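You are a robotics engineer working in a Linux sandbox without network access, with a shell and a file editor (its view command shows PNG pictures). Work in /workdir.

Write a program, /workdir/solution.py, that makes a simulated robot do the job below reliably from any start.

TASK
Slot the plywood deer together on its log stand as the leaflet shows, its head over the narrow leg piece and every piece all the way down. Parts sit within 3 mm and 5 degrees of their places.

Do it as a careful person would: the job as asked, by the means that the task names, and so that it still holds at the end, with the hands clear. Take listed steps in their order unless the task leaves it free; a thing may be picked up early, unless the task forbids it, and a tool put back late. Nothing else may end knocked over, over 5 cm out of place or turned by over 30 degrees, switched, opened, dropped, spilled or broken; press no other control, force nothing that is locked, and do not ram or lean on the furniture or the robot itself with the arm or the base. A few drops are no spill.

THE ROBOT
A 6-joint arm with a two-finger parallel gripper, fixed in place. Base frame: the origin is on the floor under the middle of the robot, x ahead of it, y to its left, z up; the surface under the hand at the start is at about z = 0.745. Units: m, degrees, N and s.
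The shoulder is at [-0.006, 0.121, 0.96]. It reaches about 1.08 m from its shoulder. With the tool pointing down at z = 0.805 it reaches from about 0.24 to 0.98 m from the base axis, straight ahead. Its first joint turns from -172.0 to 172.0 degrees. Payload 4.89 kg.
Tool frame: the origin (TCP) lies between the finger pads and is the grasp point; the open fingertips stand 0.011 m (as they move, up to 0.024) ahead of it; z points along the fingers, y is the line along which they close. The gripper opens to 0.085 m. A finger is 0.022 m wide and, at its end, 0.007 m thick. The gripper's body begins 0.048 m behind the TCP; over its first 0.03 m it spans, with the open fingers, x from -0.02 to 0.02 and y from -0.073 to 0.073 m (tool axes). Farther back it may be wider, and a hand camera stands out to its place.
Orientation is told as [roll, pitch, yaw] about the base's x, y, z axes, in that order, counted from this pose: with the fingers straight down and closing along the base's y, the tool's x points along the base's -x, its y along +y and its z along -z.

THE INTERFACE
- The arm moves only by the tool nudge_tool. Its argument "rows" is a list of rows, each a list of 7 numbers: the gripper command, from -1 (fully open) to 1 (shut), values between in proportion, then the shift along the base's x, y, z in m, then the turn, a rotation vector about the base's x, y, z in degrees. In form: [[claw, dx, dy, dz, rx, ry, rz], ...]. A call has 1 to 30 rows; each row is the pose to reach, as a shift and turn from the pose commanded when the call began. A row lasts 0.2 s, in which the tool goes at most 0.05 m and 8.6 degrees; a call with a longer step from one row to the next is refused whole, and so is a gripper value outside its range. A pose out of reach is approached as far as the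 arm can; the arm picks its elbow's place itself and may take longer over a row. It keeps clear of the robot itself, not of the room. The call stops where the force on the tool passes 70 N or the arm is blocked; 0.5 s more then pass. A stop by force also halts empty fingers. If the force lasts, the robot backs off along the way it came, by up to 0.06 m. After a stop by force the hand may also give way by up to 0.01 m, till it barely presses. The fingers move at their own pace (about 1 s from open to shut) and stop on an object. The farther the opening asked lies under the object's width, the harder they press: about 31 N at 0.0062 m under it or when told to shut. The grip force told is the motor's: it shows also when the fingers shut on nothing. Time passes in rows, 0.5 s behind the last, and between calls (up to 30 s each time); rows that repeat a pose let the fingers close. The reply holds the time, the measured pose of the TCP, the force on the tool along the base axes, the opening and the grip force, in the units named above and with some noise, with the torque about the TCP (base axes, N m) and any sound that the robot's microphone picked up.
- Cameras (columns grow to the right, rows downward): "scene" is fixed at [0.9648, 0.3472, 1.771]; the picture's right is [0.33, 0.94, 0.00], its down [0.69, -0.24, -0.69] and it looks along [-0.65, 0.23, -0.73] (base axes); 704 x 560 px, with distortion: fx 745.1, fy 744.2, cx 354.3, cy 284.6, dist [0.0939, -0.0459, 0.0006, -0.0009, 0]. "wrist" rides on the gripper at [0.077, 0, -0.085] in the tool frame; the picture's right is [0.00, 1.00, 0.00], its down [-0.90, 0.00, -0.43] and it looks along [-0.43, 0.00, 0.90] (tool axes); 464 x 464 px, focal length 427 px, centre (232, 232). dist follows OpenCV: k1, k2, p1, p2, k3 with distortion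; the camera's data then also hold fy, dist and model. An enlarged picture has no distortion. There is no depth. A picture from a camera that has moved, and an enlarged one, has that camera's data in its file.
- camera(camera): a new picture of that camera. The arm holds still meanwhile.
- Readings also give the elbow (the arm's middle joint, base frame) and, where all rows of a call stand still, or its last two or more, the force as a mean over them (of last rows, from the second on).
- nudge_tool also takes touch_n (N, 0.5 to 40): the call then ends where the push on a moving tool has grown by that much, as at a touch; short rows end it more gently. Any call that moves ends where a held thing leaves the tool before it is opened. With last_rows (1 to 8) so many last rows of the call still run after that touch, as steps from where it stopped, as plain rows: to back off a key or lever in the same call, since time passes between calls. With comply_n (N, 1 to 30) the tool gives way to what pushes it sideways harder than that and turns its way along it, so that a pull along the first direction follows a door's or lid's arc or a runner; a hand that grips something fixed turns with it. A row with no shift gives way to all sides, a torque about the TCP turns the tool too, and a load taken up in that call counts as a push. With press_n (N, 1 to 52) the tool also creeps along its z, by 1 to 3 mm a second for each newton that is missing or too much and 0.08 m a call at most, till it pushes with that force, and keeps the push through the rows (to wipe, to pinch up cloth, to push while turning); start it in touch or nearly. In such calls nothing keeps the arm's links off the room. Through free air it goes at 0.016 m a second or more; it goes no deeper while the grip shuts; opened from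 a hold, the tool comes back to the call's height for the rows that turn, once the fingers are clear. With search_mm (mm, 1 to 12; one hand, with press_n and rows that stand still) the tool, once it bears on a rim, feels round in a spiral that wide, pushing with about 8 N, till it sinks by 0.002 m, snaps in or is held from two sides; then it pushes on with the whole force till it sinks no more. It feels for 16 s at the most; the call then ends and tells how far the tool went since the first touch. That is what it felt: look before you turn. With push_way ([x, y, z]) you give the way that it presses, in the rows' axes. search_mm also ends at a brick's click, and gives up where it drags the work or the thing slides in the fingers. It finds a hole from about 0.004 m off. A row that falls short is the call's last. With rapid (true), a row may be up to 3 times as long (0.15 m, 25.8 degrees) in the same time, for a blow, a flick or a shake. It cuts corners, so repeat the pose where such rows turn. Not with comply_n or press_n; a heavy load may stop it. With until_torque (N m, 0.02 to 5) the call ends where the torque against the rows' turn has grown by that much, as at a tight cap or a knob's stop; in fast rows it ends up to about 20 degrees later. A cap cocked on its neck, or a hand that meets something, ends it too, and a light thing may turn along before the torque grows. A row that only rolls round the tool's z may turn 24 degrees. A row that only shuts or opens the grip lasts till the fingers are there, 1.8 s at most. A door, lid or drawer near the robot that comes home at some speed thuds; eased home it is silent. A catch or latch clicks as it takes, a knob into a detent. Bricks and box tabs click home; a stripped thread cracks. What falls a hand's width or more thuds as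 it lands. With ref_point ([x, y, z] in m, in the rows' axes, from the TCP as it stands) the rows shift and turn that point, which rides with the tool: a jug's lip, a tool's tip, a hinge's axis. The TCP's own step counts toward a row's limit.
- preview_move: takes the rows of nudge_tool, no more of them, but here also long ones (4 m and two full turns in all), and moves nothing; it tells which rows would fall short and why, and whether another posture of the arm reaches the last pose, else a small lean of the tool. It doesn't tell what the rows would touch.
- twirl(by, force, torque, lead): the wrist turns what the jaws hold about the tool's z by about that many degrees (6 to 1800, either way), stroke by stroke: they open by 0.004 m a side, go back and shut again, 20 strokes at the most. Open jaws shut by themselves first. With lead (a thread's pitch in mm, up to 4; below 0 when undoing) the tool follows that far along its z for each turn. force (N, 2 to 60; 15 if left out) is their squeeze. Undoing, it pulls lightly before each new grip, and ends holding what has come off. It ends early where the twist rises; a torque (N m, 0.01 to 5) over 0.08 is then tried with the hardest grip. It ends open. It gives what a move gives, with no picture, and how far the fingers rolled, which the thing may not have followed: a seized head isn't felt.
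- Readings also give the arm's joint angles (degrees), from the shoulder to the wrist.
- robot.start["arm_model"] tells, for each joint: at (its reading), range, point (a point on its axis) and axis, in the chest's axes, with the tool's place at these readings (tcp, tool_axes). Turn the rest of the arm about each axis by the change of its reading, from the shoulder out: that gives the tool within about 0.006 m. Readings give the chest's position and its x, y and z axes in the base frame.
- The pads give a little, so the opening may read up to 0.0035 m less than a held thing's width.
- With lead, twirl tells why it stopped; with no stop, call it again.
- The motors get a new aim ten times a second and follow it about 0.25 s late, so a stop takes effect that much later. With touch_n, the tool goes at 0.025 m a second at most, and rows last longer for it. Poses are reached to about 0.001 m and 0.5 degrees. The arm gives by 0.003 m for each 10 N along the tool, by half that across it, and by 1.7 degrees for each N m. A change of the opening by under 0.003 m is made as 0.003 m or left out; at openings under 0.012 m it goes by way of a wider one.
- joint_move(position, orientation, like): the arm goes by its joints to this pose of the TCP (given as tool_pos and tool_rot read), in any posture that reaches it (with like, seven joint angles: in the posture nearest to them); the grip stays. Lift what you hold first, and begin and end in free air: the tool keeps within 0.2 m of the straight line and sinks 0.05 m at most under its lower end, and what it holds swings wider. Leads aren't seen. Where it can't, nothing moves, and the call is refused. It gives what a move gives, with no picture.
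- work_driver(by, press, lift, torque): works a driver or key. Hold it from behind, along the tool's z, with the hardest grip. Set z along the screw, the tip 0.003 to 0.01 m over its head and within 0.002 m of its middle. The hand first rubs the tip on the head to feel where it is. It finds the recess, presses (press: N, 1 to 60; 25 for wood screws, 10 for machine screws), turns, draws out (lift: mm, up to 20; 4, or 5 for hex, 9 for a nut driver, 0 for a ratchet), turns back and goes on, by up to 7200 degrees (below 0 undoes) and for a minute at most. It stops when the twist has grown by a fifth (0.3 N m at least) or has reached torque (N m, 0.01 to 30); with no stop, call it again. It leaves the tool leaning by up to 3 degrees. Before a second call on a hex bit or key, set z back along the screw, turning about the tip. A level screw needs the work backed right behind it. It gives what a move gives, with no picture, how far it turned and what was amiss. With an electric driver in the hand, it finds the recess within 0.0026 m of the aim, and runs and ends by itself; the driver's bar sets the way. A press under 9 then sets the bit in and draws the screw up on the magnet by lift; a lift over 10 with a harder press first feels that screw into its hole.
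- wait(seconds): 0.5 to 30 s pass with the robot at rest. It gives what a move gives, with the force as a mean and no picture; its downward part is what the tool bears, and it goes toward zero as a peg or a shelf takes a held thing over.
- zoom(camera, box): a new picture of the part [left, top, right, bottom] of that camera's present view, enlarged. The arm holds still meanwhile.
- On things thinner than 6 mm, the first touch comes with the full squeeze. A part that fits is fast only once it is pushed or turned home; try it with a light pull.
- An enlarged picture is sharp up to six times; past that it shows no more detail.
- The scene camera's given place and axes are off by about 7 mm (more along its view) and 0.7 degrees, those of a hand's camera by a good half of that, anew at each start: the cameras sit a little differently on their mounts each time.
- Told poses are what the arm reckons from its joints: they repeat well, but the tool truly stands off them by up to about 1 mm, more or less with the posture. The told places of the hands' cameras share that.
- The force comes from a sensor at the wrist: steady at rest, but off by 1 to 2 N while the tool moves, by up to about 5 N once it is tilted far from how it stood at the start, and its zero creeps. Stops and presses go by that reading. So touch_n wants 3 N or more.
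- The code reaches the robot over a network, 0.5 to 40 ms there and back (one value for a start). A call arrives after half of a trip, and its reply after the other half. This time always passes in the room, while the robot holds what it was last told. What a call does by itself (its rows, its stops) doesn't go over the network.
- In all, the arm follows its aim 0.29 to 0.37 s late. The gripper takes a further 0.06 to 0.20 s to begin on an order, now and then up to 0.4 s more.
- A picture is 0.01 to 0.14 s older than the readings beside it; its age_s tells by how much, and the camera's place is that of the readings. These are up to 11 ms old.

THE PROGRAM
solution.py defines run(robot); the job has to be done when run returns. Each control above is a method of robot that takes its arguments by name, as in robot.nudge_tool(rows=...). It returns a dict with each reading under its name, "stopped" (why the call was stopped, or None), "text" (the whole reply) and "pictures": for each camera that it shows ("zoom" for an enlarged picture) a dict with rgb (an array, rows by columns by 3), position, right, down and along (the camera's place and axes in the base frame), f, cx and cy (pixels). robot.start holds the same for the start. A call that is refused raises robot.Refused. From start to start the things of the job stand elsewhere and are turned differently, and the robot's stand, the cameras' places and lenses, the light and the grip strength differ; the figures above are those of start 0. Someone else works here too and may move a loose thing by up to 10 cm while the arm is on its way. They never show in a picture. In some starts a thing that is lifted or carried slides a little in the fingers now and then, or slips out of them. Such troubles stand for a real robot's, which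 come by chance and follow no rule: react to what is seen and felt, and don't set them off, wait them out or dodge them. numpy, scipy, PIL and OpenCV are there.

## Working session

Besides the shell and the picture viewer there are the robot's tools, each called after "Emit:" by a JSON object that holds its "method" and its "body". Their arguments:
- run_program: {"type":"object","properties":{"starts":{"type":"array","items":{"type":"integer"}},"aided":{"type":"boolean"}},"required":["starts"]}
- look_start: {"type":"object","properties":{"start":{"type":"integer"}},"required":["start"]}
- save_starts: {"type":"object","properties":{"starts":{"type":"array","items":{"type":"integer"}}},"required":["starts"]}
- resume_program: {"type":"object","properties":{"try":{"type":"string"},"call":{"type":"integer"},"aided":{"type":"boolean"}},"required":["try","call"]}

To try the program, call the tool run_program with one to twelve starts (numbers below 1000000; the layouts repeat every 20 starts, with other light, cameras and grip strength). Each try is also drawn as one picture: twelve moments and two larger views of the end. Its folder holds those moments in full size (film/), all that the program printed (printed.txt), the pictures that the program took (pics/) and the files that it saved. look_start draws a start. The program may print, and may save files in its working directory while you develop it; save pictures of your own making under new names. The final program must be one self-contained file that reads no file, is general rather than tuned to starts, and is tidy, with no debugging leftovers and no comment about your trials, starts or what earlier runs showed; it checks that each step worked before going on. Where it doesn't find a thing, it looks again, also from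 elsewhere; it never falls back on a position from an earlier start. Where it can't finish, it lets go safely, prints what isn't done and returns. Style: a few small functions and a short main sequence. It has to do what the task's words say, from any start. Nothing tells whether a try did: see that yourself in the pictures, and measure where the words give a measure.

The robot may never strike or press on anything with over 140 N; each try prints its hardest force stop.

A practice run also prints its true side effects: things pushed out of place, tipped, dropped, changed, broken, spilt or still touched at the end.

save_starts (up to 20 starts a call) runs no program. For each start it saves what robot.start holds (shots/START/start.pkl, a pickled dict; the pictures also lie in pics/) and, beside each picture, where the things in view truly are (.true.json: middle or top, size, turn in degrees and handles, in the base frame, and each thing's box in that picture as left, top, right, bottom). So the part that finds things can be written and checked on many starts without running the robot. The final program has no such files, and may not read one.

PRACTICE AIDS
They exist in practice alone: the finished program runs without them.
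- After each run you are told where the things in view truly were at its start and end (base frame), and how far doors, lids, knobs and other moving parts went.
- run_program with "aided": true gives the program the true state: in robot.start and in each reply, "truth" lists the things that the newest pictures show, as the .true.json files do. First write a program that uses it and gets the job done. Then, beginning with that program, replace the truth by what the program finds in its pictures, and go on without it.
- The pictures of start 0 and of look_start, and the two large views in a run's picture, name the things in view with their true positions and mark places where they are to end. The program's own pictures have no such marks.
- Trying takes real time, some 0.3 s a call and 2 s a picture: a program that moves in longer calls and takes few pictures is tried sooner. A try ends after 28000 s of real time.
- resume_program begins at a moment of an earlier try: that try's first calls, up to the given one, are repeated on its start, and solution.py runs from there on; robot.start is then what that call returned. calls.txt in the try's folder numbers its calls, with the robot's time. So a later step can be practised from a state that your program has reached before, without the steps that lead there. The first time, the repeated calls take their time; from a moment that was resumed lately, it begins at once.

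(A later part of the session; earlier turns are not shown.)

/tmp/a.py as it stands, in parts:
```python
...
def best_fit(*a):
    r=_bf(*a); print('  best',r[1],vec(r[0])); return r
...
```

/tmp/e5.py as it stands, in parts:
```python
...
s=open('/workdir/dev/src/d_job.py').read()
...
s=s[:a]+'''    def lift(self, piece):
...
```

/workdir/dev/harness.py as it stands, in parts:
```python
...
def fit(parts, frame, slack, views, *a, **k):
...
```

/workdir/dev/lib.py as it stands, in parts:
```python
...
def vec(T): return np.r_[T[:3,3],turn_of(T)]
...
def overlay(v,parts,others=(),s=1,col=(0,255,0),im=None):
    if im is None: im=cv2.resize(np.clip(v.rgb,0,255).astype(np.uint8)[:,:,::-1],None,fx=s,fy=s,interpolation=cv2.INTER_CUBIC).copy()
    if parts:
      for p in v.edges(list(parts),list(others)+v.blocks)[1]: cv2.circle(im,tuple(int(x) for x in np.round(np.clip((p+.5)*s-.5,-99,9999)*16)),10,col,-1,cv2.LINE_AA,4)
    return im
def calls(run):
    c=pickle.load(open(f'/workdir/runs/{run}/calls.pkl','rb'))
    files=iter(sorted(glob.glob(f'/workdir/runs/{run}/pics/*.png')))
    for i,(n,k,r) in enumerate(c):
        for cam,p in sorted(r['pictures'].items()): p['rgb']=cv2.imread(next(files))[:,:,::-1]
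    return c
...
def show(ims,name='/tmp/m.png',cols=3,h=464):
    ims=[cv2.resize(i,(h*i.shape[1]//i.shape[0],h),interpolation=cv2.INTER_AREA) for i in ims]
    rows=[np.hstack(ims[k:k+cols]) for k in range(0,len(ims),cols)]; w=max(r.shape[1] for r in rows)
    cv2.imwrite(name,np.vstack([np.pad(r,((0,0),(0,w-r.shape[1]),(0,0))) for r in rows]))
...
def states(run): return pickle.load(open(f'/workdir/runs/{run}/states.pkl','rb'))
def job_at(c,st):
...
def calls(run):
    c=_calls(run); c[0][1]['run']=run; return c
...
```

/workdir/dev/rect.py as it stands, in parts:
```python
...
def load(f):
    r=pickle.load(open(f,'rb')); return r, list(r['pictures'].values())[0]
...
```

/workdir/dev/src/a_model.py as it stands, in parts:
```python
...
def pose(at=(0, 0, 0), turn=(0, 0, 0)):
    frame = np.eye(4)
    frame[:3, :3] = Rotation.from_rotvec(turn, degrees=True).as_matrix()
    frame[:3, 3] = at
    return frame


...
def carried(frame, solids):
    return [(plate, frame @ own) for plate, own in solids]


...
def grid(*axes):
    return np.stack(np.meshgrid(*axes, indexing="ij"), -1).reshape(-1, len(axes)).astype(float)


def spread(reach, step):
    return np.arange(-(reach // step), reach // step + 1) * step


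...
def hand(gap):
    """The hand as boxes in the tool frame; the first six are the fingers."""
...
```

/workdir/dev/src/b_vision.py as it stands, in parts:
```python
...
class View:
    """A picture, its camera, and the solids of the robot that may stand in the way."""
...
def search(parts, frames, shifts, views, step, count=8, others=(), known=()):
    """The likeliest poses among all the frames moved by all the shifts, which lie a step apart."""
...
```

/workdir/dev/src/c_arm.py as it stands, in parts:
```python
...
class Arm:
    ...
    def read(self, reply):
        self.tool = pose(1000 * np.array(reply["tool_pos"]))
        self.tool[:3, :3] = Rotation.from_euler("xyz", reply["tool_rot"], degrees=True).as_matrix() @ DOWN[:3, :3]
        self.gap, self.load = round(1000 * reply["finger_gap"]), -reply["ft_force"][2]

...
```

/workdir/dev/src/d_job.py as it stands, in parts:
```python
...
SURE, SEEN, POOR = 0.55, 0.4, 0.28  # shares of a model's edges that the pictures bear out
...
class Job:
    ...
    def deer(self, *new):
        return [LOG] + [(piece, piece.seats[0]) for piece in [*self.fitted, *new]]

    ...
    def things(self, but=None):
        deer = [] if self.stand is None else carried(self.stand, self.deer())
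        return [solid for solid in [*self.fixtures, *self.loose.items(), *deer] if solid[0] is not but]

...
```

```bash
cd /workdir; sed -n 300,612p dev/src/d_job.py
```

```text
    def clear_above(self, tool, solids, points):
        top = max(32, self.floor + HEADROOM + 70 - tool[2, 3])
        return all(self.free(raised(tool, up), solids, points, 2.5) for up in np.linspace(top, 0, 7))

    def open_to(self, tool, opening, points):
        """Whether the hand can come down behind this pose, and go on to it along its fingers."""
        solids = hand(min(opening, FULL_OPENING))
        return (all(self.free(tool @ pose(-back * Z), solids, points, 0.3) for back in (0, 15, 30))
                and self.clear_above(tool @ pose(-BEHIND * Z), solids, points))

    def usable(self, tool, width, points):
        """Whether the hand can take or leave a thing of that width at this pose."""
        return self.open_to(tool, width + CLEARANCE, points) and self.clear_above(raised(tool, 8), hand(width), points)

    def covered(self, piece):
        """Whether the piece would meet something if it were lifted."""
        own, points = cloud_of([(piece, self.loose[piece])]), cloud_of(self.things(piece))
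        above = points[points[:, 2] > own[:, 2].max() + 25]
        return KDTree(own[:, :2]).query(above[:, :2])[0].min() < 3

    def destination(self, piece, grip, width, goals):
        """The best of the (rank, frame) goals that this grip serves, as (cost, frame); seats have rank 0."""
        points, served = cloud_of(self.things(piece)), []
        for rank, goal in goals:
            if served and rank:
                break
            tool = goal @ grip
            if (self.usable(tool, width, points) and not (rank and clashes([(piece, goal)], points, 8))
                    and (rank < 4 or any(self.usable(goal @ lift, wide, points) for lift, wide in piece.lifts))):
                away = self.stand[:3, 0] + unit((tool[:3, 3] - self.arm.shoulder) * (1, 1, 0))
                served.append((100 * rank + 10 * tool[2, 2] + 0.1 * tool[:3, 0] @ away, goal))
        return min(served, key=lambda way: way[0], default=(np.inf, None))

    def choose_grip(self, piece):
        """A grip and its width: one that serves the seat if there is one, else one that serves a better rest."""
        frame, points = self.loose[piece], cloud_of(self.things(piece))
        grips = [(grip, width) for grip, width in piece.grips if self.usable(frame @ grip, width, points)
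                 and self.open_to(frame @ grip, width + CLEARANCE, apply(frame, piece.cloud)) and self.fresh(frame @ grip)]
        for goals in ([(0, seat) for seat in self.seats(piece)], self.rests(piece)):
            costs = [self.destination(piece, grip, width, goals)[0] + (20 if width > 6 else 0) for grip, width in grips]
            if min(costs, default=np.inf) < np.inf:
                return grips[np.argmin(costs + 0.01 * np.arange(len(costs)))]
        return None, None

    def ways_out(self, rim, points):
        """Shifts along the board that keep a piece's rim off the other things, the roomiest ending first."""
        tree, middle, ways = KDTree(points), rim.mean(0), []
        for heading, length in product(range(0, 360, 15), (20, 45, 70)):
            way = apply(pose(turn=heading * Z), length * X)
            swept = np.concatenate([rim + d * unit(way) + up * Z for d in range(8, length + 5, 5) for up in (0, 3)])
            if tree.query(swept, distance_upper_bound=2)[0].min() > 2 and self.on_board(middle + way, 25):
                ways.append(way)
        return sorted(ways, key=lambda way: -self.room(middle + way, points))

    def shoves(self, piece, points):
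        """Pushes with shut fingers on the piece's rim, as (the tool's first pose, its shift), the best first."""
        frame, own = self.loose[piece], cloud_of([(piece, self.loose[piece])])
        rim, inward = apply(frame, piece.rim[::5]), np.cross(piece.ways[::5], Y) @ frame[:3, :3].T
        for way in self.ways_out(rim, points):
            ahead, heading = unit(way), np.degrees(np.arctan2(way[1], way[0]))
            aside = np.abs((rim - rim.mean(0)) @ np.cross(Z, ahead)) + 100 * (inward @ ahead < 0.4)
            spots = rim[np.argsort(aside)[:np.sum(aside < piece.size / 4)]]
            for lean, spot, yaw in product((0, 25, -25, 50), spots, YAWS):
                turn = pose(turn=(heading + yaw) * Z) @ pose(turn=-lean * Y) @ DOWN
                tool = pose(spot + (PAD * abs(np.sin(np.radians(lean))) - 0.5) * Z) @ turn @ pose(-fingertip(0) * Z)
                starts = (pose(-back * ahead) @ tool for back in range(10, 30, 3))
                start = next((s for s in starts if not clashes(carried(s, hand(0)[:5]), own, 2)), None)
                if start is not None:
                    yield start, way + 3 * ahead

    def choose_shove(self, piece):
        others, points = cloud_of(self.things(piece)), cloud_of(self.things())
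        for start, way in self.shoves(piece, others):
            stroke = (pose(share * way) @ start for share in np.linspace(1, 0, 8))
            if (all(self.free(tool, hand(0), others, 1) for tool in stroke) and self.fresh(start)
                    and self.open_to(start, 0, points) and self.open_to(pose(way) @ start, 0, others)):
                return start, way
        return None

    # picking up

    def approach(self, tool, opening, back):
        """Brings the hand to that far behind a pose, which counts as tried until the try has worked."""
        self.arm.jaws(opening)
        self.missed.append(tool)
        if not self.travel(tool @ pose(-back * Z)):
            raise Trouble("there is no free way to it")

    def shove(self, piece, start, way):
        """Pushes a piece that is hemmed in out into the open."""
        arm = self.arm
        self.approach(start, 0, BEHIND)
        del self.loose[piece]
        arm.feel(start)
        arm.feel(pose(way) @ arm.tool)
        self.last_seen[piece] = pose((arm.tool - start)[:3, 3]) @ self.last_seen[piece]
        arm.move(pose(-2 * unit(way)) @ arm.tool @ pose(-BEHIND * Z), 15)

    def last_look(self, piece, frame):
        """The frame of a piece that the hand hovers over, once a new picture shows that it is still there."""
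        spot = pose(apply(frame, piece.middle))
        view, parts = self.snap("wrist", spot[:3, 3], piece.size / 2 + 10), carried(inv(spot), [(piece, frame)])
        now, share = fit(parts, spot, (1, 1, 0.1, 0.2, 0.2, 1), [view], self.things(), (2, 1, 0.5))
        if share < SEEN or not close(now, spot, 2.5, 3):
            raise Trouble("it is no longer where it was")
        return now @ inv(spot) @ frame

    def pick(self, piece, grip, width):
        """Comes to the piece along the fingers and shuts them on it."""
        arm, frame = self.arm, self.loose[piece]
        back = max(30, np.max(-apply(inv(grip), piece.hull)[:, 2]) + 34) if width == 6 else BEHIND
        self.approach(frame @ grip, width + CLEARANCE, back)
        frame, self.tare = self.last_look(piece, self.loose.pop(piece)), arm.load
        arm.move(frame @ grip @ pose(-(back - 8) * Z))
        arm.feel(frame @ grip)
        if not close(arm.tool, frame @ grip, 2, 3):
            raise Trouble("the fingers met something")
        arm.jaws(0)
        if not width - 3.5 < arm.gap < width + 2:
            raise Trouble("the fingers did not close on it")
        offset = (inv(arm.tool) @ frame - inv(grip))[:3, 3] * (1, 0, 1)  # the pads centre it along y
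        arm.holding, self.held = arm.gap, [(piece, pose(offset) @ inv(grip))]
        self.missed.pop()

    # putting in

    def lift(self, piece):
        """Lifts the held piece clear; if it is askew in its slots it is first turned upright, without going deeper."""
        arm, hold = self.arm, self.held[0][1]
        seat = next((seat for seat in self.seats(piece) if close(arm.tool @ hold, seat, piece.lap + 2, 30)), None)
        if seat is not None:
            rise = np.max(apply(inv(seat) @ arm.tool @ hold, piece.hull)[:, 2] - piece.hull[:, 2])
            arm.feel(raised(seat, rise) @ inv(hold))
        arm.move(raised(arm.tool, 16 if lowest(carried(arm.tool, self.held)) < self.floor + 5 else piece.lap + 4), 5)
        if seat is not None and arm.load > self.tare + 1.8:
            arm.feel(raised(seat, -1) @ inv(hold))
            raise Trouble("it is wedged in the stand")

    def side_view(self, target):
        """A picture from the fixed camera, its place corrected by the deer that it shows; none if that is hidden."""
        view, slack = self.snap("scene", (target + apply(self.stand, 26 * Z)) / 2, 100), (10, 10, 10, 0.7, 0.7, 0.7)
        guesses = search(self.deer(), [self.stand], grid(spread(45, 3), spread(45, 3), [0]), [view], 3, 4, view.blocks)
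        seen, share = best_fit(self.deer(), guesses, slack, [view])
        view.camera = self.stand @ inv(seen) @ view.camera
        return [view] if share > SURE else []

    def fit_hold(self, views):
        """Measures the held piece, which may have slid between the pads; tells whether the pictures show it."""
        (piece, hold), tool, things = self.held[0], self.arm.tool, self.things()
        pads, play = tool @ pose(12 * Z), 0.3 if self.arm.holding < 8 else 2
        own = inv(pads) @ tool @ hold
        kept, kept_share = fit([(piece, own)], pads, (0.3, 0.4, 0.3, play, 0.2, play), views, things, (1.5, 0.8, 0.5))
        frames = [kept @ pose(turn=angle * Y) for angle in spread(27, 3)]
        shifts = grid(spread(6, 2), [0], np.arange(-2, 21, 2)) @ pads[:3, :3].T
        guesses = search([(piece, own)], frames, shifts, views, 2, others=views[0].blocks)
        slid, share = best_fit([(piece, own)], guesses, (3, 0.3, 3, play, 4, play), views, things, (2, 1, 0.5))
        if max(share, kept_share) < POOR:
            return False
        self.held = [(piece, inv(tool) @ (slid if share > kept_share + 0.25 / len(views) ** 2 else kept) @ own)]
        return True

    def measure_hold(self, to_seat):
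        """Measures the deer and the held piece, from the hand and, if the arm is not in the way, from the side."""
        piece, hold = self.held[0]
        foot = apply(self.arm.tool @ hold, piece.middle * (1, 1, 0.3))
        views = [self.snap("wrist", foot, piece.size / 3 + 45)]
        stand, share = fit(self.deer(), self.stand, (2, 2, 0.1, 0.01, 0.01, 1), views)
        if to_seat and share > SEEN:
            self.stand = stand
            views += self.side_view(foot)
        for view in views:
            view.blocks.pop()  # the held piece, which is now the one to be measured
        if not (self.fit_hold(views) or self.fit_hold(views[:1])):
            raise Trouble("it no longer sits well in the fingers")
        if to_seat and share <= SEEN:
            self.find_stand(self.stand[:3, 3])

    def aim(self, to_seat):
        """Where the held piece is to go, whether that is its seat, and the tool's pose there."""
        piece, hold = self.held[0]
        seats = [(0, seat) for seat in self.seats(piece) if to_seat]
        cost, goal = self.destination(piece, inv(hold), self.arm.holding, seats + self.rests(piece))
        if goal is None:
            raise Trouble("there is nowhere to put it")
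        return goal, bool(cost < 50), goal @ inv(hold)

    def hover(self, tool, to_seat, gap):
        """Carries the held piece to that gap over where it begins to enter its slots, or over its rest."""
        goal = raised(tool, gap + (self.held[0][0].lap if to_seat else 0))
        if close(goal, self.arm.tool, 20, 15):
            self.arm.move(goal, 7)
        elif not self.travel(goal):
            raise Trouble("there is no free way to carry it")

    def line_up(self, to_seat):
        """Brings the piece over its goal, and corrects until a new measurement agrees."""
        goal, to_seat, tool = self.aim(to_seat)
        for _ in range(4):
            self.hover(tool, to_seat, 22)
            self.measure_hold(to_seat)
            before, (goal, to_seat, tool) = tool, self.aim(to_seat)
            if close(before, tool, 2, 2):
                break
        return goal, to_seat, tool

    def slot_in(self, seat, tool):
        """Lowers the held piece into its slots, feeling round if it catches; tells whether it went down."""
        arm = self.arm
        arm.feel(raised(tool, -1))
        if (arm.tool - tool)[2, 3] > 1.5:
            arm.feel_round()
        if (arm.tool - tool)[2, 3] > 3:
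            self.measure_hold(to_seat=True)
        return close(arm.tool @ self.held[0][1], seat, 5, 4)

    def put(self, piece):
        """Brings the held piece into its seat, or onto the board to grip it anew; tells whether it is the seat."""
        arm = self.arm
        for wish in (True, True, True, False):
            goal, to_seat, tool = self.line_up(to_seat=wish)
            self.hover(tool, to_seat, 12)
            if not to_seat:
                break
            if self.slot_in(goal, tool):
                return True
            arm.move(raised(arm.tool, piece.lap + 15 - (arm.tool - tool)[2, 3]), 6)
        arm.feel(raised(tool, -4))
        return False

    def let_go(self):
        """Opens the fingers a little and draws them back."""
        arm = self.arm
        for piece, hold in self.held:
            self.last_seen[piece] = arm.tool @ hold
        self.held = []
        arm.jaws(arm.gap + CLEARANCE)
        if arm.wrist_joints(arm.tool @ pose(-55 * Z)) is not None:
            arm.move(arm.tool @ pose(-55 * Z), 15)

    def free_hand(self):
        """After a trouble: lowers what the hand still holds until something bears it, and lets go."""
        arm = self.arm
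        with suppress(Trouble):
            if arm.holding:
                arm.feel(raised(arm.tool, self.floor - lowest(carried(arm.tool, self.held))))
        with suppress(Trouble):
            self.let_go()

    def check(self, new):
        """Measures the deer with the new piece in it; what is not in its seat does not count as fitted."""
        views, there = self.watch_deer(new)
        if not there:
            self.find_stand(self.stand[:3, 3])
            views, _ = self.watch_deer(new)
        self.fitted.append(new)
        for piece in list(self.fitted):
            seats = self.seats(piece)
            guesses = [seats[0], raised(seats[0], 4), self.last_seen[piece]]
            frame, share = best_fit([(piece, ORIGIN)], guesses, [2] * 6, views, self.things(piece), (2, 1, 0.5))
            self.last_seen[piece] = frame
            if share < SEEN or not sits(piece, frame, seats):
                self.fitted.remove(piece)

    # the sequence

    def todo(self):
        return [piece for piece in PIECES if piece not in self.fitted]

    def fit_in(self, piece):
        """Brings the piece into its seat, or at least to where it can be gripped better."""
        if piece not in self.loose:
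            self.find_again(piece)
        frame = self.last_seen[piece] = self.loose[piece]
        if sits(piece, frame, self.seats(piece)):
            del self.loose[piece]
            self.fitted.append(piece)
            return
        grip, width = self.choose_grip(piece)
        if (grip is None or self.covered(piece)) and (push := self.choose_shove(piece)):
            self.shove(piece, *push)
            return
        if grip is None:
            raise Lost(f"there is no way to get at the {piece.name}")
        self.pick(piece, grip, width)
        self.lift(piece)
        seated = self.put(piece)
        self.let_go()
        if seated:
            self.check(piece)

    def step(self):
        """Does the next thing; a trouble leaves the hand free for another go."""
        try:
            if self.homes:
                self.fit_in(self.todo()[0])
            else:
                self.take_stock()
        except (Trouble, self.robot.Refused) as trouble:
            print(f"{self.todo()[0].name}: {trouble}")
            self.free_hand()


def run(robot):
    job = Job(robot)
    try:
        for _ in range(MOST_STEPS):
            job.step()
            if not job.todo():
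                return
    except Lost as lost:
        print(lost)
        job.free_hand()
    print("Not fitted:", ", ".join(piece.name for piece in job.todo()))
```

```bash
cd /workdir; cat /tmp/a.py; echo ------; cat dev/lib.py; echo ------; cat dev/harness.py; echo -----; cat dev/drops.py; cat /tmp/ed.py; ls runs | tail -30
```

```text
exec(open('/workdir/dev/lib.py').read())
c=calls('038_start310'); S=states('038_start310'); st=[s for s in S if s[1]=='put'][1]
j=job_at(c,st); R='037_start310'
hold=j.held[0][1]; print('hold',vec(hold))
p=pic(R,104); tool=tool_of(j,p); print('tool',vec(tool))
j.arm.tool=tool; j.arm.gap=j.arm.holding=6
w=View(p,carried(tool,hand(6)[:7]+j.held)); w.camera=w.camera@j.mount
print('stand',fit(j.deer(), j.stand, (2, 2, 0.1, 0.01, 0.01, 1), [w])[1])
view=View(pic(R,105),carried(tool,hand(6)+j.held)); slack=(10, 10, 10, 0.7, 0.7, 0.7)
guesses = search(j.deer(), [j.stand], grid(spread(45, 3), spread(45, 3), [0]), [view], 3, 4, view.blocks)
seen, share = best_fit(j.deer(), guesses, slack, [view]); print('side',share)
view.camera = j.stand @ inv(seen) @ view.camera
w.blocks.pop(); view.blocks.pop()
_bf=best_fit
def best_fit(*a):
    r=_bf(*a); print('  best',r[1],vec(r[0])); return r
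_f=fit
def fit(*a,**k):
    r=_f(*a,**k); print('    fit',round(r[1],2),vec(inv(tool@pose(12*Z))@r[0])); return r
for vs in ([w,view],[w]):
    j.held=[(WIDE,hold)]; print(j.fit_hold(vs), vec(j.held[0][1]@inv(hold)))
    ims=[overlay(v,carried(tool,j.held),j.things(),s=2) for v in (w,view)]
    if len(vs)==2: keep=ims
show(keep+ims,cols=4,h=380)
------
import glob,pickle,time,json,sys
exec(''.join(open(f).read() for f in sorted(glob.glob('/workdir/dev/src/*.py'))))
np.set_printoptions(precision=2,suppress=True,linewidth=170)
def vec(T): return np.r_[T[:3,3],turn_of(T)]
def lv(f,mount=np.eye(4)):
    r=pickle.load(open(f+'.pkl','rb')); v=View(list(r['pictures'].values())[0]); v.r=r; v.camera=v.camera@mount; return v
def overlay(v,parts,others=(),s=1,col=(0,255,0),im=None):
    if im is None: im=cv2.resize(np.clip(v.rgb,0,255).astype(np.uint8)[:,:,::-1],None,fx=s,fy=s,interpolation=cv2.INTER_CUBIC).copy()
    if parts:
      for p in v.edges(list(parts),list(others)+v.blocks)[1]: cv2.circle(im,tuple(int(x) for x in np.round(np.clip((p+.5)*s-.5,-99,9999)*16)),10,col,-1,cv2.LINE_AA,4)
    return im
def calls(run):
    c=pickle.load(open(f'/workdir/runs/{run}/calls.pkl','rb'))
    files=iter(sorted(glob.glob(f'/workdir/runs/{run}/pics/*.png')))
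    for i,(n,k,r) in enumerate(c):
        for cam,p in sorted(r['pictures'].items()): p['rgb']=cv2.imread(next(files))[:,:,::-1]
    return c
class Stop(BaseException): pass
class Replay:
    replay=True; Refused=RuntimeError
    def __init__(s,c,until=10**9): s.c,s.i,s.start,s.until=c,0,c[0][2],until
    def __getattr__(s,name):
        def call(**kw):
            s.i+=1
            if s.i>s.until or s.i>=len(s.c): raise Stop()
            assert s.c[s.i][0]==name,(s.i,name,s.c[s.i][0])
            return s.c[s.i][2]
        return call
def tool_at(c,i):
    while 'tool_pos' not in c[i][2]: i-=1
    a=Arm.__new__(Arm); a.read(c[i][2]); return a.tool
def show(ims,name='/tmp/m.png',cols=3,h=464):
    ims=[cv2.resize(i,(h*i.shape[1]//i.shape[0],h),interpolation=cv2.INTER_AREA) for i in ims]
    rows=[np.hstack(ims[k:k+cols]) for k in range(0,len(ims),cols)]; w=max(r.shape[1] for r in rows)
    cv2.imwrite(name,np.vstack([np.pad(r,((0,0),(0,w-r.shape[1]),(0,0))) for r in rows]))
def inl(v,parts,others=(),s=2,tol=0.32):
    im=overlay(v,[],s=s); pts,pix,ac,seen=v.trace(list(parts),list(others),0.4); p0=v.project(pts); e=np.sum((p0-pix)*ac,1)/v.scale(pts)
    for p,ee,ok in zip(p0,e,seen): cv2.circle(im,tuple(int(x) for x in np.round(((p+.5)*s-.5)*16)),12,(0,255,0) if ok and abs(ee)<tol else (0,255,255) if ok else (255,0,255),-1,cv2.LINE_AA,4)
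    return im
BYNAME={p.name:p for p in PIECES}
def states(run): return pickle.load(open(f'/workdir/runs/{run}/states.pkl','rb'))
def job_at(c,st):
    i,name,args,d=st
    j=Job(Replay(c)); j.mount,j.stand,j.board,j.floor=d['mount'],d['stand'],d['board'],d['floor']
    j.loose={BYNAME[k]:f for k,f in d['loose'].items()}; j.fitted=[BYNAME[k] for k in d['fitted']]; j.held=[(BYNAME[k],f) for k,f in d['held'].items()]
    first=[s for s in states(c[0][1]['run']) if s[1]=='pick'][0][3]['loose']
    j.fixtures=carried(j.board,[LEAFLET])+[(BYNAME[k].holder,f) for k,f in first.items()]
    k=i-1
    while 'tool_pos' not in c[k][2]: k-=1
    j.arm.read(c[k][2]); j.arm.commanded=j.arm.tool
    return j
def view_at(c,i,j):
    k=i
    while 'tool_pos' not in c[k][2]: k-=1
    a=Arm.__new__(Arm); a.read(c[k][2])
    v=View(c[i][2]['pictures']['zoom'],carried(a.tool,hand(a.gap)[:7])); v.camera=v.camera@j.mount; return v
def zooms(c,i,n): 
    "indices of n zooms before (n<0) or from (n>0) call i"
    z=[k for k in range(len(c)) if c[k][0]=='zoom']
    return [k for k in z if k<i][n:] if n<0 else [k for k in z if k>=i][:n]
_calls=calls
def calls(run):
    c=_calls(run); c[0][1]['run']=run; return c
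EYE=ORIGIN
def pic(run,n):
    f=glob.glob(f'/workdir/runs/{run}/pics/{n:03d}_zoom.png')[0]; j=json.load(open(f[:-3]+'json')); j['rgb']=cv2.imread(f)[:,:,::-1]; return j
def tool_of(j,p): return View(p).camera@inv(j.lens)
------


# ======== dev harness ========
import pickle as _pk, time as _tm, traceback as _tb, sys as _sys
_run, _fit, _LOG, _T, _MAX = run, fit, [], {}, 450
_W, _STATES = {}, []
def _v(T): return '(' + ' '.join(f'{x:.1f}' for x in np.r_[T[:3, 3], turn_of(T)]).replace('-0.0', '0').replace('.0 ', ' ') + ')'
def note(*a): _LOG.append(' '.join(str(x) for x in a))
class _Rec:
    def __init__(s, robot): s.r, s.start, s.Refused, s.calls = robot, robot.start, robot.Refused, [('start', {}, robot.start)]
    def __getattr__(s, name):
        def call(**kw):
            if len(s.calls) > _MAX: raise RuntimeError('too many calls')
            if name == 'nudge_tool': kw = _meddle(s, kw)
            t0 = _tm.time(); rep = getattr(s.r, name)(**kw); _W[name + kw.get('camera', '')] = round(_W.get(name + kw.get('camera', ''), 0) + _tm.time() - t0, 1); s.calls.append((name, kw, dict(rep)))
            if rep.get('stopped') and 'as much as' not in rep['stopped']: note('  STOP', len(s.calls) - 1, rep['stopped'][:90])
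            for t in rep.get('truth') or []: _T[t['name']] = t
            return rep
        return call
def _meddle(rec, kw): return kw
def _wrap(name):
    f = getattr(Job, name)
    def g(self, *a, **k):
        note(f'[{len(self.robot.calls)}]', name, *[x.name for x in a if isinstance(x, Piece)])
        if name in ('inspect', 'find_fallen', 'pick', 'put', 'shove'):
            def nm(q): return q.name if isinstance(q, Piece) else q
            _STATES.append((len(self.robot.calls), name, [nm(x) for x in a if not isinstance(x, list)][:2], dict(mount=self.mount, stand=self.stand, board=self.board, floor=self.floor, holders=[f for _, f in self.fixtures[1:]], **{w: {q.name: f for q, f in dict(getattr(self, w)).items()} for w in ('loose', 'held')}, fitted={q.name: None for q in self.fitted})))
        return f(self, *a, **k)
    setattr(Job, name, g)
for _n in 'find_stand watch_deer calibrate inspect survey find_fallen lift shove pick measure_hold put check find_again'.split(): _wrap(_n)
_grip = Job.choose_grip
def _choose(self, piece):
    g = _grip(self, piece); g[0] is not None and note('    grip', [k for k, x in enumerate(piece.grips) if x[0] is g[0]], g[1], _v(self.loose[piece] @ g[0])); return g
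Job.choose_grip = _choose
_free_hand = Job.free_hand
def _fh(self): note(f'[{len(self.robot.calls)}] TROUBLE', _sys.exc_info()[1]); _free_hand(self)
Job.free_hand = _fh
_last = []
def fit(parts, frame, slack, views, *a, **k):
    r = _fit(parts, frame, slack, views, *a, **k)
    key = (len(_LOG), (tuple(id(v) for v in views), tuple(slack)), tuple(id(p) for p, _ in parts))
    line = f"    fit {getattr(parts[-1][0], 'name', 'log')[:6]}x{len(parts)} v{len(views)} {r[1]:.2f} {_v(r[0] @ (parts[0][1] if len(parts) == 1 and parts[0] is not LOG else np.eye(4)))} d{_v(inv(frame) @ r[0])}"
    if _last and _last[0] == key:
        if r[1] > _last[1]: _LOG[-1] = line + '*'; _last[1] = r[1]
    else:
        _LOG.append(line); _last[:] = [(len(_LOG), key[1], key[2]), r[1]]
    return r
def run(robot):
    rec = _Rec(robot); t = _tm.process_time()
    try: _run(rec)
    except Exception: print(_tb.format_exc()[-330:])
    print('cpu', round(_tm.process_time() - t), 'calls', len(rec.calls)); note(_W)
    _pk.dump(_STATES, open('states.pkl', 'wb'))
    open('log.txt', 'w').write('\n'.join(_LOG) + '\n')
    if type(robot).__name__ != 'Replay': _pk.dump([(n, k, {**r, 'pictures': {c: {**p, 'rgb': None} for c, p in r.get('pictures', {}).items()}}) for n, k, r in rec.calls], open('calls.pkl', 'wb'))
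-----


# ======== dev: forced drops ========
_MAX = 520
_JOB, _PLAN, _send, _init = [], {}, Arm.send, Job.__init__
def _job_init(self, robot):
    _init(self, robot); _JOB.append(self)
    rng = np.random.default_rng(int(abs(self.cameras['scene'].rgb.sum())) % 2 ** 31)
    for k in rng.choice(5, 3, replace=False): _PLAN[PIECES[k]] = int(rng.integers(10, 40))
Job.__init__ = _job_init
def _drop_send(self, frames, **options):
    piece = _JOB[0].held[0][0] if _JOB and self.holding and _JOB[0].held else None
    if piece in _PLAN and not options:
        n = _PLAN[piece]; _PLAN[piece] -= len(frames)
        if n < len(frames):
            del _PLAN[piece]
            rows = [[1 if k < n else 0.72, *(f - self.commanded)[:3, 3] / 1000, *turn_of(f @ inv(self.commanded))] for k, f in enumerate(frames[:n + 2])]
            self.read(self.robot.nudge_tool(rows=np.array(rows).tolist())); self.commanded, self.holding, self.gap = self.tool, 0, 0
            note('  DROP', piece.name, _v(self.tool))
            raise Trouble('drop')
    return _send(self, frames, **options)
Arm.send = _drop_send
def edit(name, pairs):
    p='/workdir/dev/src/'+name.replace('.py','')+'.py'; s=open(p).read()
    for a,b in pairs:
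        assert s.count(a)==1,(name,a,s.count(a))
        s=s.replace(a,b)
    open(p,'w').write(s)
035_start54
035_start97
035_start98
035_start99
036_start300
036_start301
036_start302
036_start303
036_start304
036_start305
036_start306
036_start307
036_start308
036_start309
037_start310
037_start311
037_start312
037_start313
037_start314
037_start315
037_start316
037_start317
037_start318
037_start319
038_start310
038_start311
038_start312
039_start310
040_start310
041_start310
```

```bash
cd /workdir; cp -r dev/src dev/src_bak4; sed -i 's/arm.load > self.tare + 1.8/arm.load > self.tare + 2.5/' dev/src/d_job.py; time python /tmp/a.py
```

```text
hold [  -0.49    0.     58.44   -0.   -180.     -0.  ]
tool [ 264.19  679.32  860.8  -127.04  127.27    0.05]
stand 0.7586118251928021
side 0.9276338514680484
    fit 0.11 [-0.22 -0.73  0.    0.17 -0.06 -0.36]
    fit 0.28 [-7.53 -0.65 20.59 -0.08  4.65 -0.51]
    fit 0.17 [-4.83 -0.58 11.82  0.18 22.99 -0.51]
    fit 0.24 [-7.59 -0.7  11.17  0.07  3.49 -0.33]
    fit 0.24 [-4.11 -0.69 18.37  0.15 26.37 -0.4 ]
    fit 0.17 [-5.78 -0.63  7.18  0.26 21.22 -0.37]
    fit 0.25 [ 2.67 -0.72  9.99  0.12  4.57 -0.44]
    fit 0.18 [-6.19 -0.63 18.72  0.07 20.21 -0.53]
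    fit 0.22 [ 2.38 -0.64 20.44 -0.    3.75 -0.65]
  best 0.2838271878438792 [ 264.91  686.93  828.23  125.42 -124.55    4.93]
True [-8.5  -0.66 20.63 -0.08  4.65 -0.51]
    fit 0.62 [-0.12 -0.74 -0.04  0.18 -0.02 -0.35]
    fit 0.59 [-2.69 -0.64 20.48  0.03  8.03 -0.56]
    fit 0.59 [ 0.03 -0.59 17.67  0.06  4.84 -0.67]
    fit 0.58 [-7.38 -0.67 17.43  0.01  7.12 -0.42]
    fit 0.61 [-6.26 -0.64 22.96 -0.   13.37 -0.53]
    fit 0.55 [-5.88 -0.7  15.19  0.09  4.73 -0.35]
    fit 0.56 [ 1.11 -0.65 14.29  0.06  4.76 -0.58]
    fit 0.56 [-4.61 -0.62 18.21  0.06 12.94 -0.57]
    fit 0.52 [-0.27 -0.67 10.88  0.18  8.86 -0.47]
  best 0.6065656565656565 [ 264.9   685.66  825.85  120.75 -119.87   14.04]
True [-0.11 -0.7  -0.04  0.18 -0.02 -0.35]
real	0m2.794s
user	0m2.636s
sys	0m0.276s
```

View /tmp/m.png

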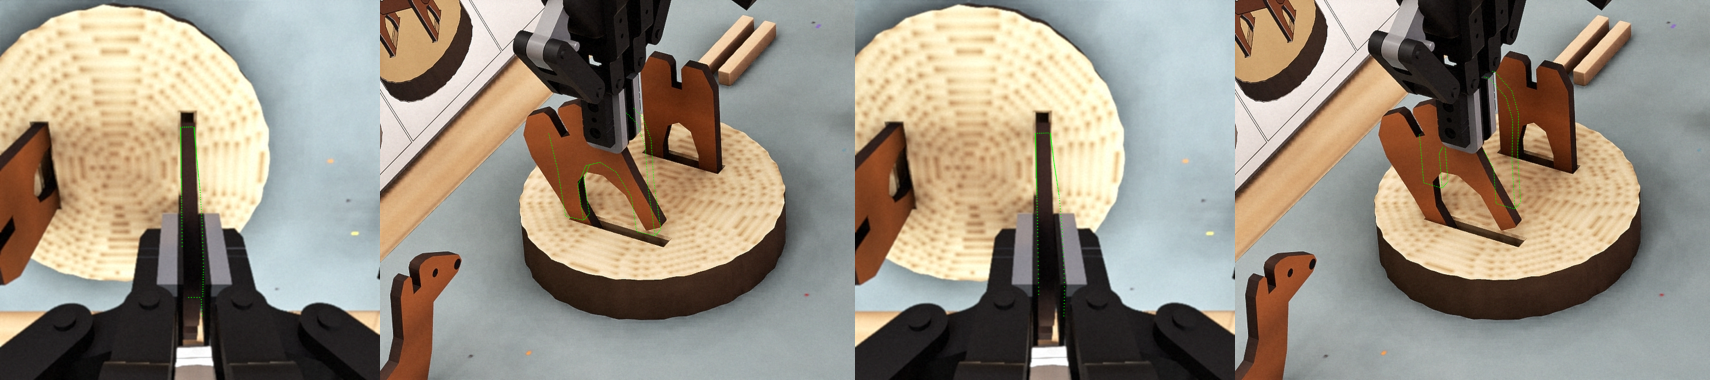

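```bash
cd /workdir; ls runs/*/states.pkl | wc -l; ls runs/*/states.pkl | cut -d/ -f2 | tr '\n' ' '; nproc
cat > dev/holdreg.py <<'E'
exec(open('/workdir/dev/lib.py').read())
import re,os
from multiprocessing import Pool
def stage(j,views,wide):
    (piece, hold), tool, things = j.held[0], j.arm.tool, j.things()
    pads, play = tool @ pose(12 * Z), 0.3 if j.arm.holding < 8 else 2
    own = inv(pads) @ tool @ hold
    kept, ks = fit([(piece, own)], pads, (0.3, 0.4, 0.3, play, 0.2, play), views, things, (1.5, 0.8, 0.5))
    frames = [kept @ pose(turn=angle * Y) for angle in spread(60 if wide else 27, 3)]
    shifts = grid(spread(20 if wide else 6, 2), [0], np.arange(-2, 37 if wide else 21, 2)) @ pads[:3, :3].T
    guesses = search([(piece, own)], frames, shifts, views, 2, others=views[0].blocks)
    slid, share = best_fit([(piece, own)], guesses, (3, 0.3, 3, play, 4, play), views, things, (2, 1, 0.5))
    return ks,share,vec(inv(pads)@slid)
def one(run):
    out=[]
    try:
        c=calls(run); S=states(run)
        marks=[int(m) for m in re.findall(r'\[(\d+)\] measure_hold',open(f'/workdir/runs/{run}/log.txt').read())]
        for st in [s for s in S if s[1]=='put']:
            i=min([m for m in marks if m>=st[0]],default=None)
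            if i is None or i>st[0]+8 or c[i][0]!='zoom': continue
            j=job_at(c,st); j.arm.read([r for n,k,r in c[:i] if 'tool_pos' in r][-1]); j.arm.holding=j.arm.gap; tool=j.arm.tool
            w=View(c[i][2]['pictures']['zoom'],carried(tool,hand(j.arm.gap)[:7]+j.held)); w.camera=w.camera@j.mount
            views=[w]
            stand,share=fit(j.deer(), j.stand, (2, 2, 0.1, 0.01, 0.01, 1), views)
            if c[i+1][0]=='zoom' and c[i+1][1]['camera']=='scene':
                j.stand=stand
                view=View(c[i+1][2]['pictures']['zoom'],carried(tool,hand(j.arm.gap)+j.held))
                guesses = search(j.deer(), [j.stand], grid(spread(45, 3), spread(45, 3), [0]), [view], 3, 4, view.blocks)
                seen, share = best_fit(j.deer(), guesses, (10, 10, 10, 0.7, 0.7, 0.7), [view])
                view.camera = j.stand @ inv(seen) @ view.camera
                if share>SURE: views.append(view)
            for v in views: v.blocks.pop()
            t=time.time()
            res={(n,wd):stage(j,views[:n],wd) for n in {1,len(views)} for wd in (0,1)}
            out.append((run,i,j.held[0][0].name,j.arm.gap,len(views),res))
    except Exception as e: print(run,repr(e)[:100])
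    return out
runs=[f.split('/')[-2] for f in sorted(glob.glob('/workdir/runs/*/states.pkl')) if f.split('/')[-2][:3]>='027' and f.split('/')[-2][:3]<'039']
with Pool(2) as p: R=sum(p.map(one,runs,1),[])
pickle.dump(R,open('/tmp/holdreg.pkl','wb')); print(len(R))
E
OMP_NUM_THREADS=1 OPENBLAS_NUM_THREADS=1 timeout 560 python dev/holdreg.py
```

```text
80
023_start40 023_start41 023_start43 023_start44 023_start45 023_start48 023_start49 023_start52 023_start55 023_start56 024_start40 024_start41 024_start43 024_start44 024_start48 024_start49 024_start52 024_start55 025_start40 025_start43 025_start48 025_start49 025_start52 025_start56 025_start57 025_start58 026_start40 026_start42 026_start43 026_start46 026_start47 026_start50 026_start51 026_start53 026_start54 026_start58 027_start62 027_start63 027_start64 027_start65 027_start68 027_start75 027_start76 027_start77 027_start78 027_start79 031_start68 031_start77 031_start79 031_start80 031_start81 031_start86 031_start87 031_start89 031_start90 031_start91 032_start77 032_start81 032_start86 032_start87 032_start91 032_start92 032_start93 032_start94 032_start95 032_start96 035_start100 035_start101 035_start43 035_start50 035_start54 035_start97 035_start98 035_start99 038_start310 038_start311 038_start312 039_start310 040_start310 041_start310 2
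210
```

```bash
cd /workdir; cat > /tmp/b.py <<'E'
import pickle,numpy as np
np.set_printoptions(precision=1,suppress=True,linewidth=170)
R=pickle.load(open('/tmp/holdreg.pkl','rb'))
def dec(n,r):
    ks,s,v=r
    if max(ks,s)<0.28: return 'none',v*0
    return ('slid',v) if s>ks+0.25/n**2 else ('kept',v*0)
print('two views',sum(r[4]==2 for r in R),'of',len(R))
ks2=np.array([max(r[5][2,0][:2]) for r in R if r[4]==2]); print(np.percentile(ks2,[0,2,5,10,25,50,75,100])*100)
ks1=np.array([max(r[5][1,0][:2]) for r in R]); print(np.percentile(ks1,[0,2,5,10,25,50,75,100])*100)
for run,i,name,gap,n,res in R:
    for m in {1,n}:
        a,b=dec(m,res[m,0]),dec(m,res[m,1])
        if a[0]!=b[0] or np.abs(a[1]-b[1]).max()>1 or a[0]!='kept' or max(res[m,0][:2])<0.4:
            print(run,i,name[:6],gap,f'{m}/{n}',a[0],np.round(np.array(res[m,0][:2])*100),a[1][[0,2,4]],'|',b[0],round(res[m,1][1]*100),b[1][[0,2,4]])
E
python /tmp/b.py
```

```text
two views 174 of 210
[17.6 54.2 58.5 62.4 67.  73.6 78.6 88.5]
[36.  49.5 54.8 57.7 64.7 71.7 79.3 96.7]
027_start62 177 tail 6 2/2 slid [44. 84.] [ 0.1  2.6 -0.7] | slid 84 [ 0.1  2.6 -0.7]
027_start63 56 narrow 6 2/2 slid [73. 87.] [0.1 6.4 1.1] | slid 86 [0.1 6.3 1.1]
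027_start64 57 narrow 6 2/2 slid [13. 69.] [-2.3  0.6  0.4] | slid 69 [-2.3  0.6  0.4]
027_start64 176 tail 25 2/2 slid [54. 64.] [-1.4  1.4 -0.3] | slid 64 [-1.4  1.4 -0.3]
027_start65 56 narrow 6 2/2 slid [12. 71.] [ 0.8 10.9  3.6] | slid 71 [ 0.8 10.9  3.6]
027_start65 125 antler 6 2/2 slid [13. 59.] [ 1.9  5.4 -1.8] | slid 59 [ 1.9  5.4 -1.8]
027_start65 181 tail 24 1/2 slid [22. 66.] [-3.7  2.7 17.1] | slid 66 [-3.7  2.7 17.1]
027_start65 181 tail 24 2/2 slid [24. 67.] [ 1.7  4.1 -2.5] | slid 67 [ 1.7  4.1 -2.5]
027_start68 99 body 6 1/2 slid [14. 41.] [ -0.   -0.5 -17.7] | slid 40 [  6.4  21.3 -23.1]
027_start75 56 narrow 6 1/2 slid [41. 72.] [ 3.6 15.1 -0.9] | slid 70 [ 4.  15.1 -1.4]
027_start76 55 narrow 6 2/2 slid [42. 64.] [-2.   4.3  0.6] | slid 64 [-2.   4.3  0.6]
031_start81 55 narrow 6 2/2 slid [27. 44.] [11.5 -0.1 -1.4] | slid 44 [11.5 -0.1 -1.4]
031_start81 386 wide l 6 2/2 slid [65. 74.] [-0.3 -0.9  1.3] | slid 75 [-0.1 -0.9  0.9]
031_start81 437 wide l 6 2/2 slid [70. 77.] [ 1.1 -1.1 -0.7] | slid 77 [ 1.1 -1.1 -0.7]
031_start86 228 wide l 6 2/2 slid [66. 79.] [ 0.4 -2.5  0.9] | slid 79 [ 0.4 -2.5  0.9]
031_start86 288 wide l 6 2/2 slid [ 8. 85.] [ 2.9 -3.1 -0.1] | slid 85 [ 2.9 -3.1 -0.1]
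031_start87 169 wide l 54 2/2 slid [43. 49.] [-1.4  0.3  4.5] | slid 49 [-1.4  0.3  4.5]
031_start87 211 wide l 55 1/1 slid [43. 85.] [-1.9 -1.   0.2] | slid 85 [-1.9 -1.   0.2]
031_start87 355 wide l 6 2/2 slid [ 6. 87.] [ 1.8 -1.2 -0.5] | slid 87 [ 1.8 -1.2 -0.5]
031_start89 129 antler 6 1/2 slid [14. 54.] [-1.1  3.8  0.4] | slid 49 [  6.   -7.6 -51.4]
031_start89 129 antler 6 2/2 slid [24. 67.] [ 1.3 -1.3 -0. ] | slid 67 [ 1.3 -1.3 -0. ]
031_start89 156 tail 6 1/2 slid [18. 70.] [-6.5  5.1  5.6] | slid 70 [-6.5  5.1  5.6]
031_start90 55 narrow 6 2/2 slid [69. 75.] [ 1.1  2.5 -0.1] | slid 75 [ 1.1  2.5 -0.1]
031_start90 79 wide l 6 1/2 slid [46. 73.] [3.4 0.6 5.8] | kept 71 [0. 0. 0.]
031_start90 79 wide l 6 2/2 slid [60. 67.] [ 1.4  0.8 -0. ] | slid 67 [ 1.4  0.8 -0. ]
031_start90 100 body 6 1/2 slid [ 7. 55.] [  6.6   0.1 -21. ] | slid 61 [ 13.3  -3.  -31.6]
031_start90 144 tail 6 2/2 slid [14. 66.] [ 1.6 -0.9  0.2] | slid 66 [ 1.6 -0.9  0.2]
031_start91 152 wide l 6 2/2 slid [20. 57.] [ 3.4 -0.9 -0.2] | slid 57 [ 3.4 -0.9 -0.2]
031_start91 227 wide l 6 2/2 slid [26. 59.] [ 2.8 -1.2 -0.4] | slid 59 [ 2.8 -1.2 -0.4]
032_start86 142 antler 6 2/2 slid [24. 62.] [0.3 4.  1.7] | slid 62 [0.3 4.  1.7]
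032_start86 168 tail 6 2/2 slid [37. 55.] [ 0.9  2.1 -0.2] | slid 55 [ 0.9  2.1 -0.2]
032_start87 56 narrow 6 2/2 slid [ 6. 81.] [-2.6 12.   0.6] | slid 81 [-2.6 12.   0.6]
032_start87 81 wide l 6 2/2 slid [57. 81.] [-0.1 10.1  0.5] | slid 81 [-0.1 10.1  0.5]
032_start87 155 tail 6 2/2 slid [58. 66.] [ 1.7  0.4 -1.3] | slid 66 [ 1.7  0.4 -1.3]
032_start91 80 wide l 6 2/2 slid [69. 78.] [-1.6  1.7 -0.3] | slid 78 [-1.6  1.7 -0.3]
032_start91 104 body 6 1/2 slid [ 4. 36.] [  6.1  16.2 -24.8] | slid 38 [  8.1  38.6 -48. ]
032_start91 104 body 6 2/2 slid [18. 72.] [ 0.3 -0.2 -0.3] | slid 72 [ 0.3 -0.2 -0.3]
032_start92 55 narrow 6 2/2 slid [ 8. 69.] [-1.6  0.6 -0.8] | slid 69 [-1.6  0.6 -0.8]
032_start93 77 wide l 6 1/2 kept [44. 69.] [0. 0. 0.] | slid 70 [5.6 1.6 1.9]
032_start94 87 wide l 6 2/2 slid [15. 85.] [-1.9  0.3 -0.3] | slid 85 [-1.9  0.3 -0.3]
032_start94 112 body 6 1/2 slid [ 6. 36.] [ -1.2  17.7 -27. ] | slid 34 [  0.4  22.  -13.1]
032_start94 112 body 6 2/2 none [ 9. 18.] [ 0. -0.  0.] | none 24 [0. 0. 0.]
032_start94 177 tail 6 1/2 slid [56. 81.] [-3.1  2.2  0.6] | kept 70 [-0.  0.  0.]
032_start94 177 tail 6 2/2 slid [15. 83.] [-1.9  0.8  0.2] | slid 83 [-1.9  0.8  0.2]
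035_start100 232 wide l 55 1/1 slid [53. 90.] [ 1.7 -0.6 -2.2] | slid 90 [ 1.7 -0.6 -2.2]
035_start50 56 narrow 6 2/2 slid [65. 73.] [0.  5.6 0.4] | slid 73 [0.  5.6 0.4]
035_start50 130 wide l 54 1/1 slid [39. 83.] [ 2.2 -0.5  0.1] | slid 83 [ 2.2 -0.5  0.1]
035_start50 327 tail 6 2/2 slid [14. 65.] [ 0.3  9.8 -0.5] | slid 63 [0.1 9.7 0. ]
035_start54 349 tail 6 2/2 slid [61. 79.] [-0.1  2.2 -0.9] | slid 79 [-0.1  2.2 -0.9]
035_start97 195 wide l 58 1/1 slid [47. 91.] [ 3.8 -3.9 -0.2] | slid 91 [ 3.8 -3.9 -0.2]
035_start97 270 tail 6 2/2 slid [38. 89.] [0.3 2.8 0.2] | slid 89 [0.3 2.8 0.2]
035_start98 88 narrow 6 2/2 slid [14. 76.] [-2.1  0.2  0.6] | slid 76 [-2.1  0.2  0.6]
035_start99 55 narrow 6 2/2 slid [ 7. 60.] [-2.6  1.4  1. ] | slid 60 [-2.6  1.4  1. ]
038_start311 59 narrow 6 2/2 slid [55. 78.] [-0.1 11.1  1.9] | slid 78 [-0.1 11.1  1.9]
038_start311 107 body 6 1/2 slid [ 9. 43.] [ 0.3 -2.1 19.3] | slid 40 [-17.4   6.2  33.8]
038_start311 107 body 6 2/2 slid [18. 76.] [0.2 0.5 0.1] | slid 76 [0.2 0.5 0.1]
038_start312 55 narrow 6 2/2 slid [51. 61.] [-1.1  2.6 -0.1] | slid 61 [-1.1  2.6 -0.1]
038_start312 124 antler 6 2/2 slid [26. 69.] [-0.2  3.7 -0.6] | slid 69 [-0.2  3.7 -0.6]
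```

```bash
cd /workdir; cat > dev/holdcase.py <<'E'
exec(open('/workdir/dev/lib.py').read())
def case(run,i):
    c=calls(run); S=states(run); st=[s for s in S if s[1]=='put' and s[0]<=i][-1]
    j=job_at(c,st); j.arm.read([r for n,k,r in c[:i] if 'tool_pos' in r][-1]); j.arm.holding=j.arm.gap; tool=j.arm.tool
    w=View(c[i][2]['pictures']['zoom'],carried(tool,hand(j.arm.gap)[:7]+j.held)); w.camera=w.camera@j.mount
    views=[w]
    stand,share=fit(j.deer(), j.stand, (2, 2, 0.1, 0.01, 0.01, 1), views)
    if c[i+1][0]=='zoom' and c[i+1][1]['camera']=='scene':
        j.stand=stand
        view=View(c[i+1][2]['pictures']['zoom'],carried(tool,hand(j.arm.gap)+j.held))
        guesses = search(j.deer(), [j.stand], grid(spread(45, 3), spread(45, 3), [0]), [view], 3, 4, view.blocks)
        seen, share = best_fit(j.deer(), guesses, (10, 10, 10, 0.7, 0.7, 0.7), [view])
        view.camera = j.stand @ inv(seen) @ view.camera
        if share>SURE: views.append(view)
    for v in views: v.blocks.pop()
    return j,views
E
cat > /tmp/c.py <<'E'
exec(open('/workdir/dev/holdcase.py').read())
ims=[]
for run,i in [('032_start94',112),('032_start91',104),('038_start311',107)]:
    j,views=case(run,i)
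    ims+=[overlay(v,carried(j.arm.tool,j.held),j.things(),s=2) for v in views]
show(ims,cols=2,h=600)
E
python /tmp/c.py; grep -n -A12 '^\[112\] measure_hold' runs/032_start94/log.txt
```

```text
72:[112] measure_hold
73-    fit wide lx3 v1 0.74 (301.1 682.7 753.6 0 0 -1.0) d(-0.3 0.9 -0.1 0 0 0.0)
74-    fit wide lx3 v1 0.90 (312.2 693.4 748.6 0.4 -0.3 0.0) d(2.2 1.7 -4.9 0.4 -0.3 1.1)
75-    fit bodyx1 v2 0.09 (301.4 682.5 865.4 0 0.2 -0.8) d(0 0.4 0.1 0.1 0 -0.1)
76-    fit bodyx1 v2 0.18 (299 683.1 868 0.2 0.5 -1.5) d(2.5 0.3 -2.4 -0.2 -5.6 0.6)*
77-    fit bodyx1 v1 0.06 (301.5 682.4 865.4 0.1 0.2 -1.0) d(0 0.2 0 0 0 0.1)
78-    fit bodyx1 v1 0.36 (315.6 682 844.9 -0.2 -26.8 -0.8) d(0.6 -0.2 -0.6 0 0 -0.2)*
79-[116] measure_hold
80-    fit wide lx3 v1 0.77 (300.6 681.6 753.5 0 0 -1.2) d(-0.5 -1.2 -0.1 0 0 -0.2)
81-    fit wide lx3 v1 0.92 (312.2 693.4 748.7 0.4 -0.3 0.0) d(2.6 2.8 -4.8 0.4 -0.3 1.2)
82-    fit bodyx1 v2 0.11 (300.4 682.5 866.2 0 0.1 -0.7) d(0.2 -0.2 0.1 0.2 0.1 -0.4)
83-    fit bodyx1 v2 0.16 (304.7 681.9 858.7 -0.2 -10.7 0) d(1.5 -0.3 -0.4 0.4 1.1 -0.6)*
84-    fit bodyx1 v1 0.32 (300.4 682.5 866.3 0.1 0.1 -0.7) d(0.2 -0.2 0 0.2 0.1 -0.4)
```

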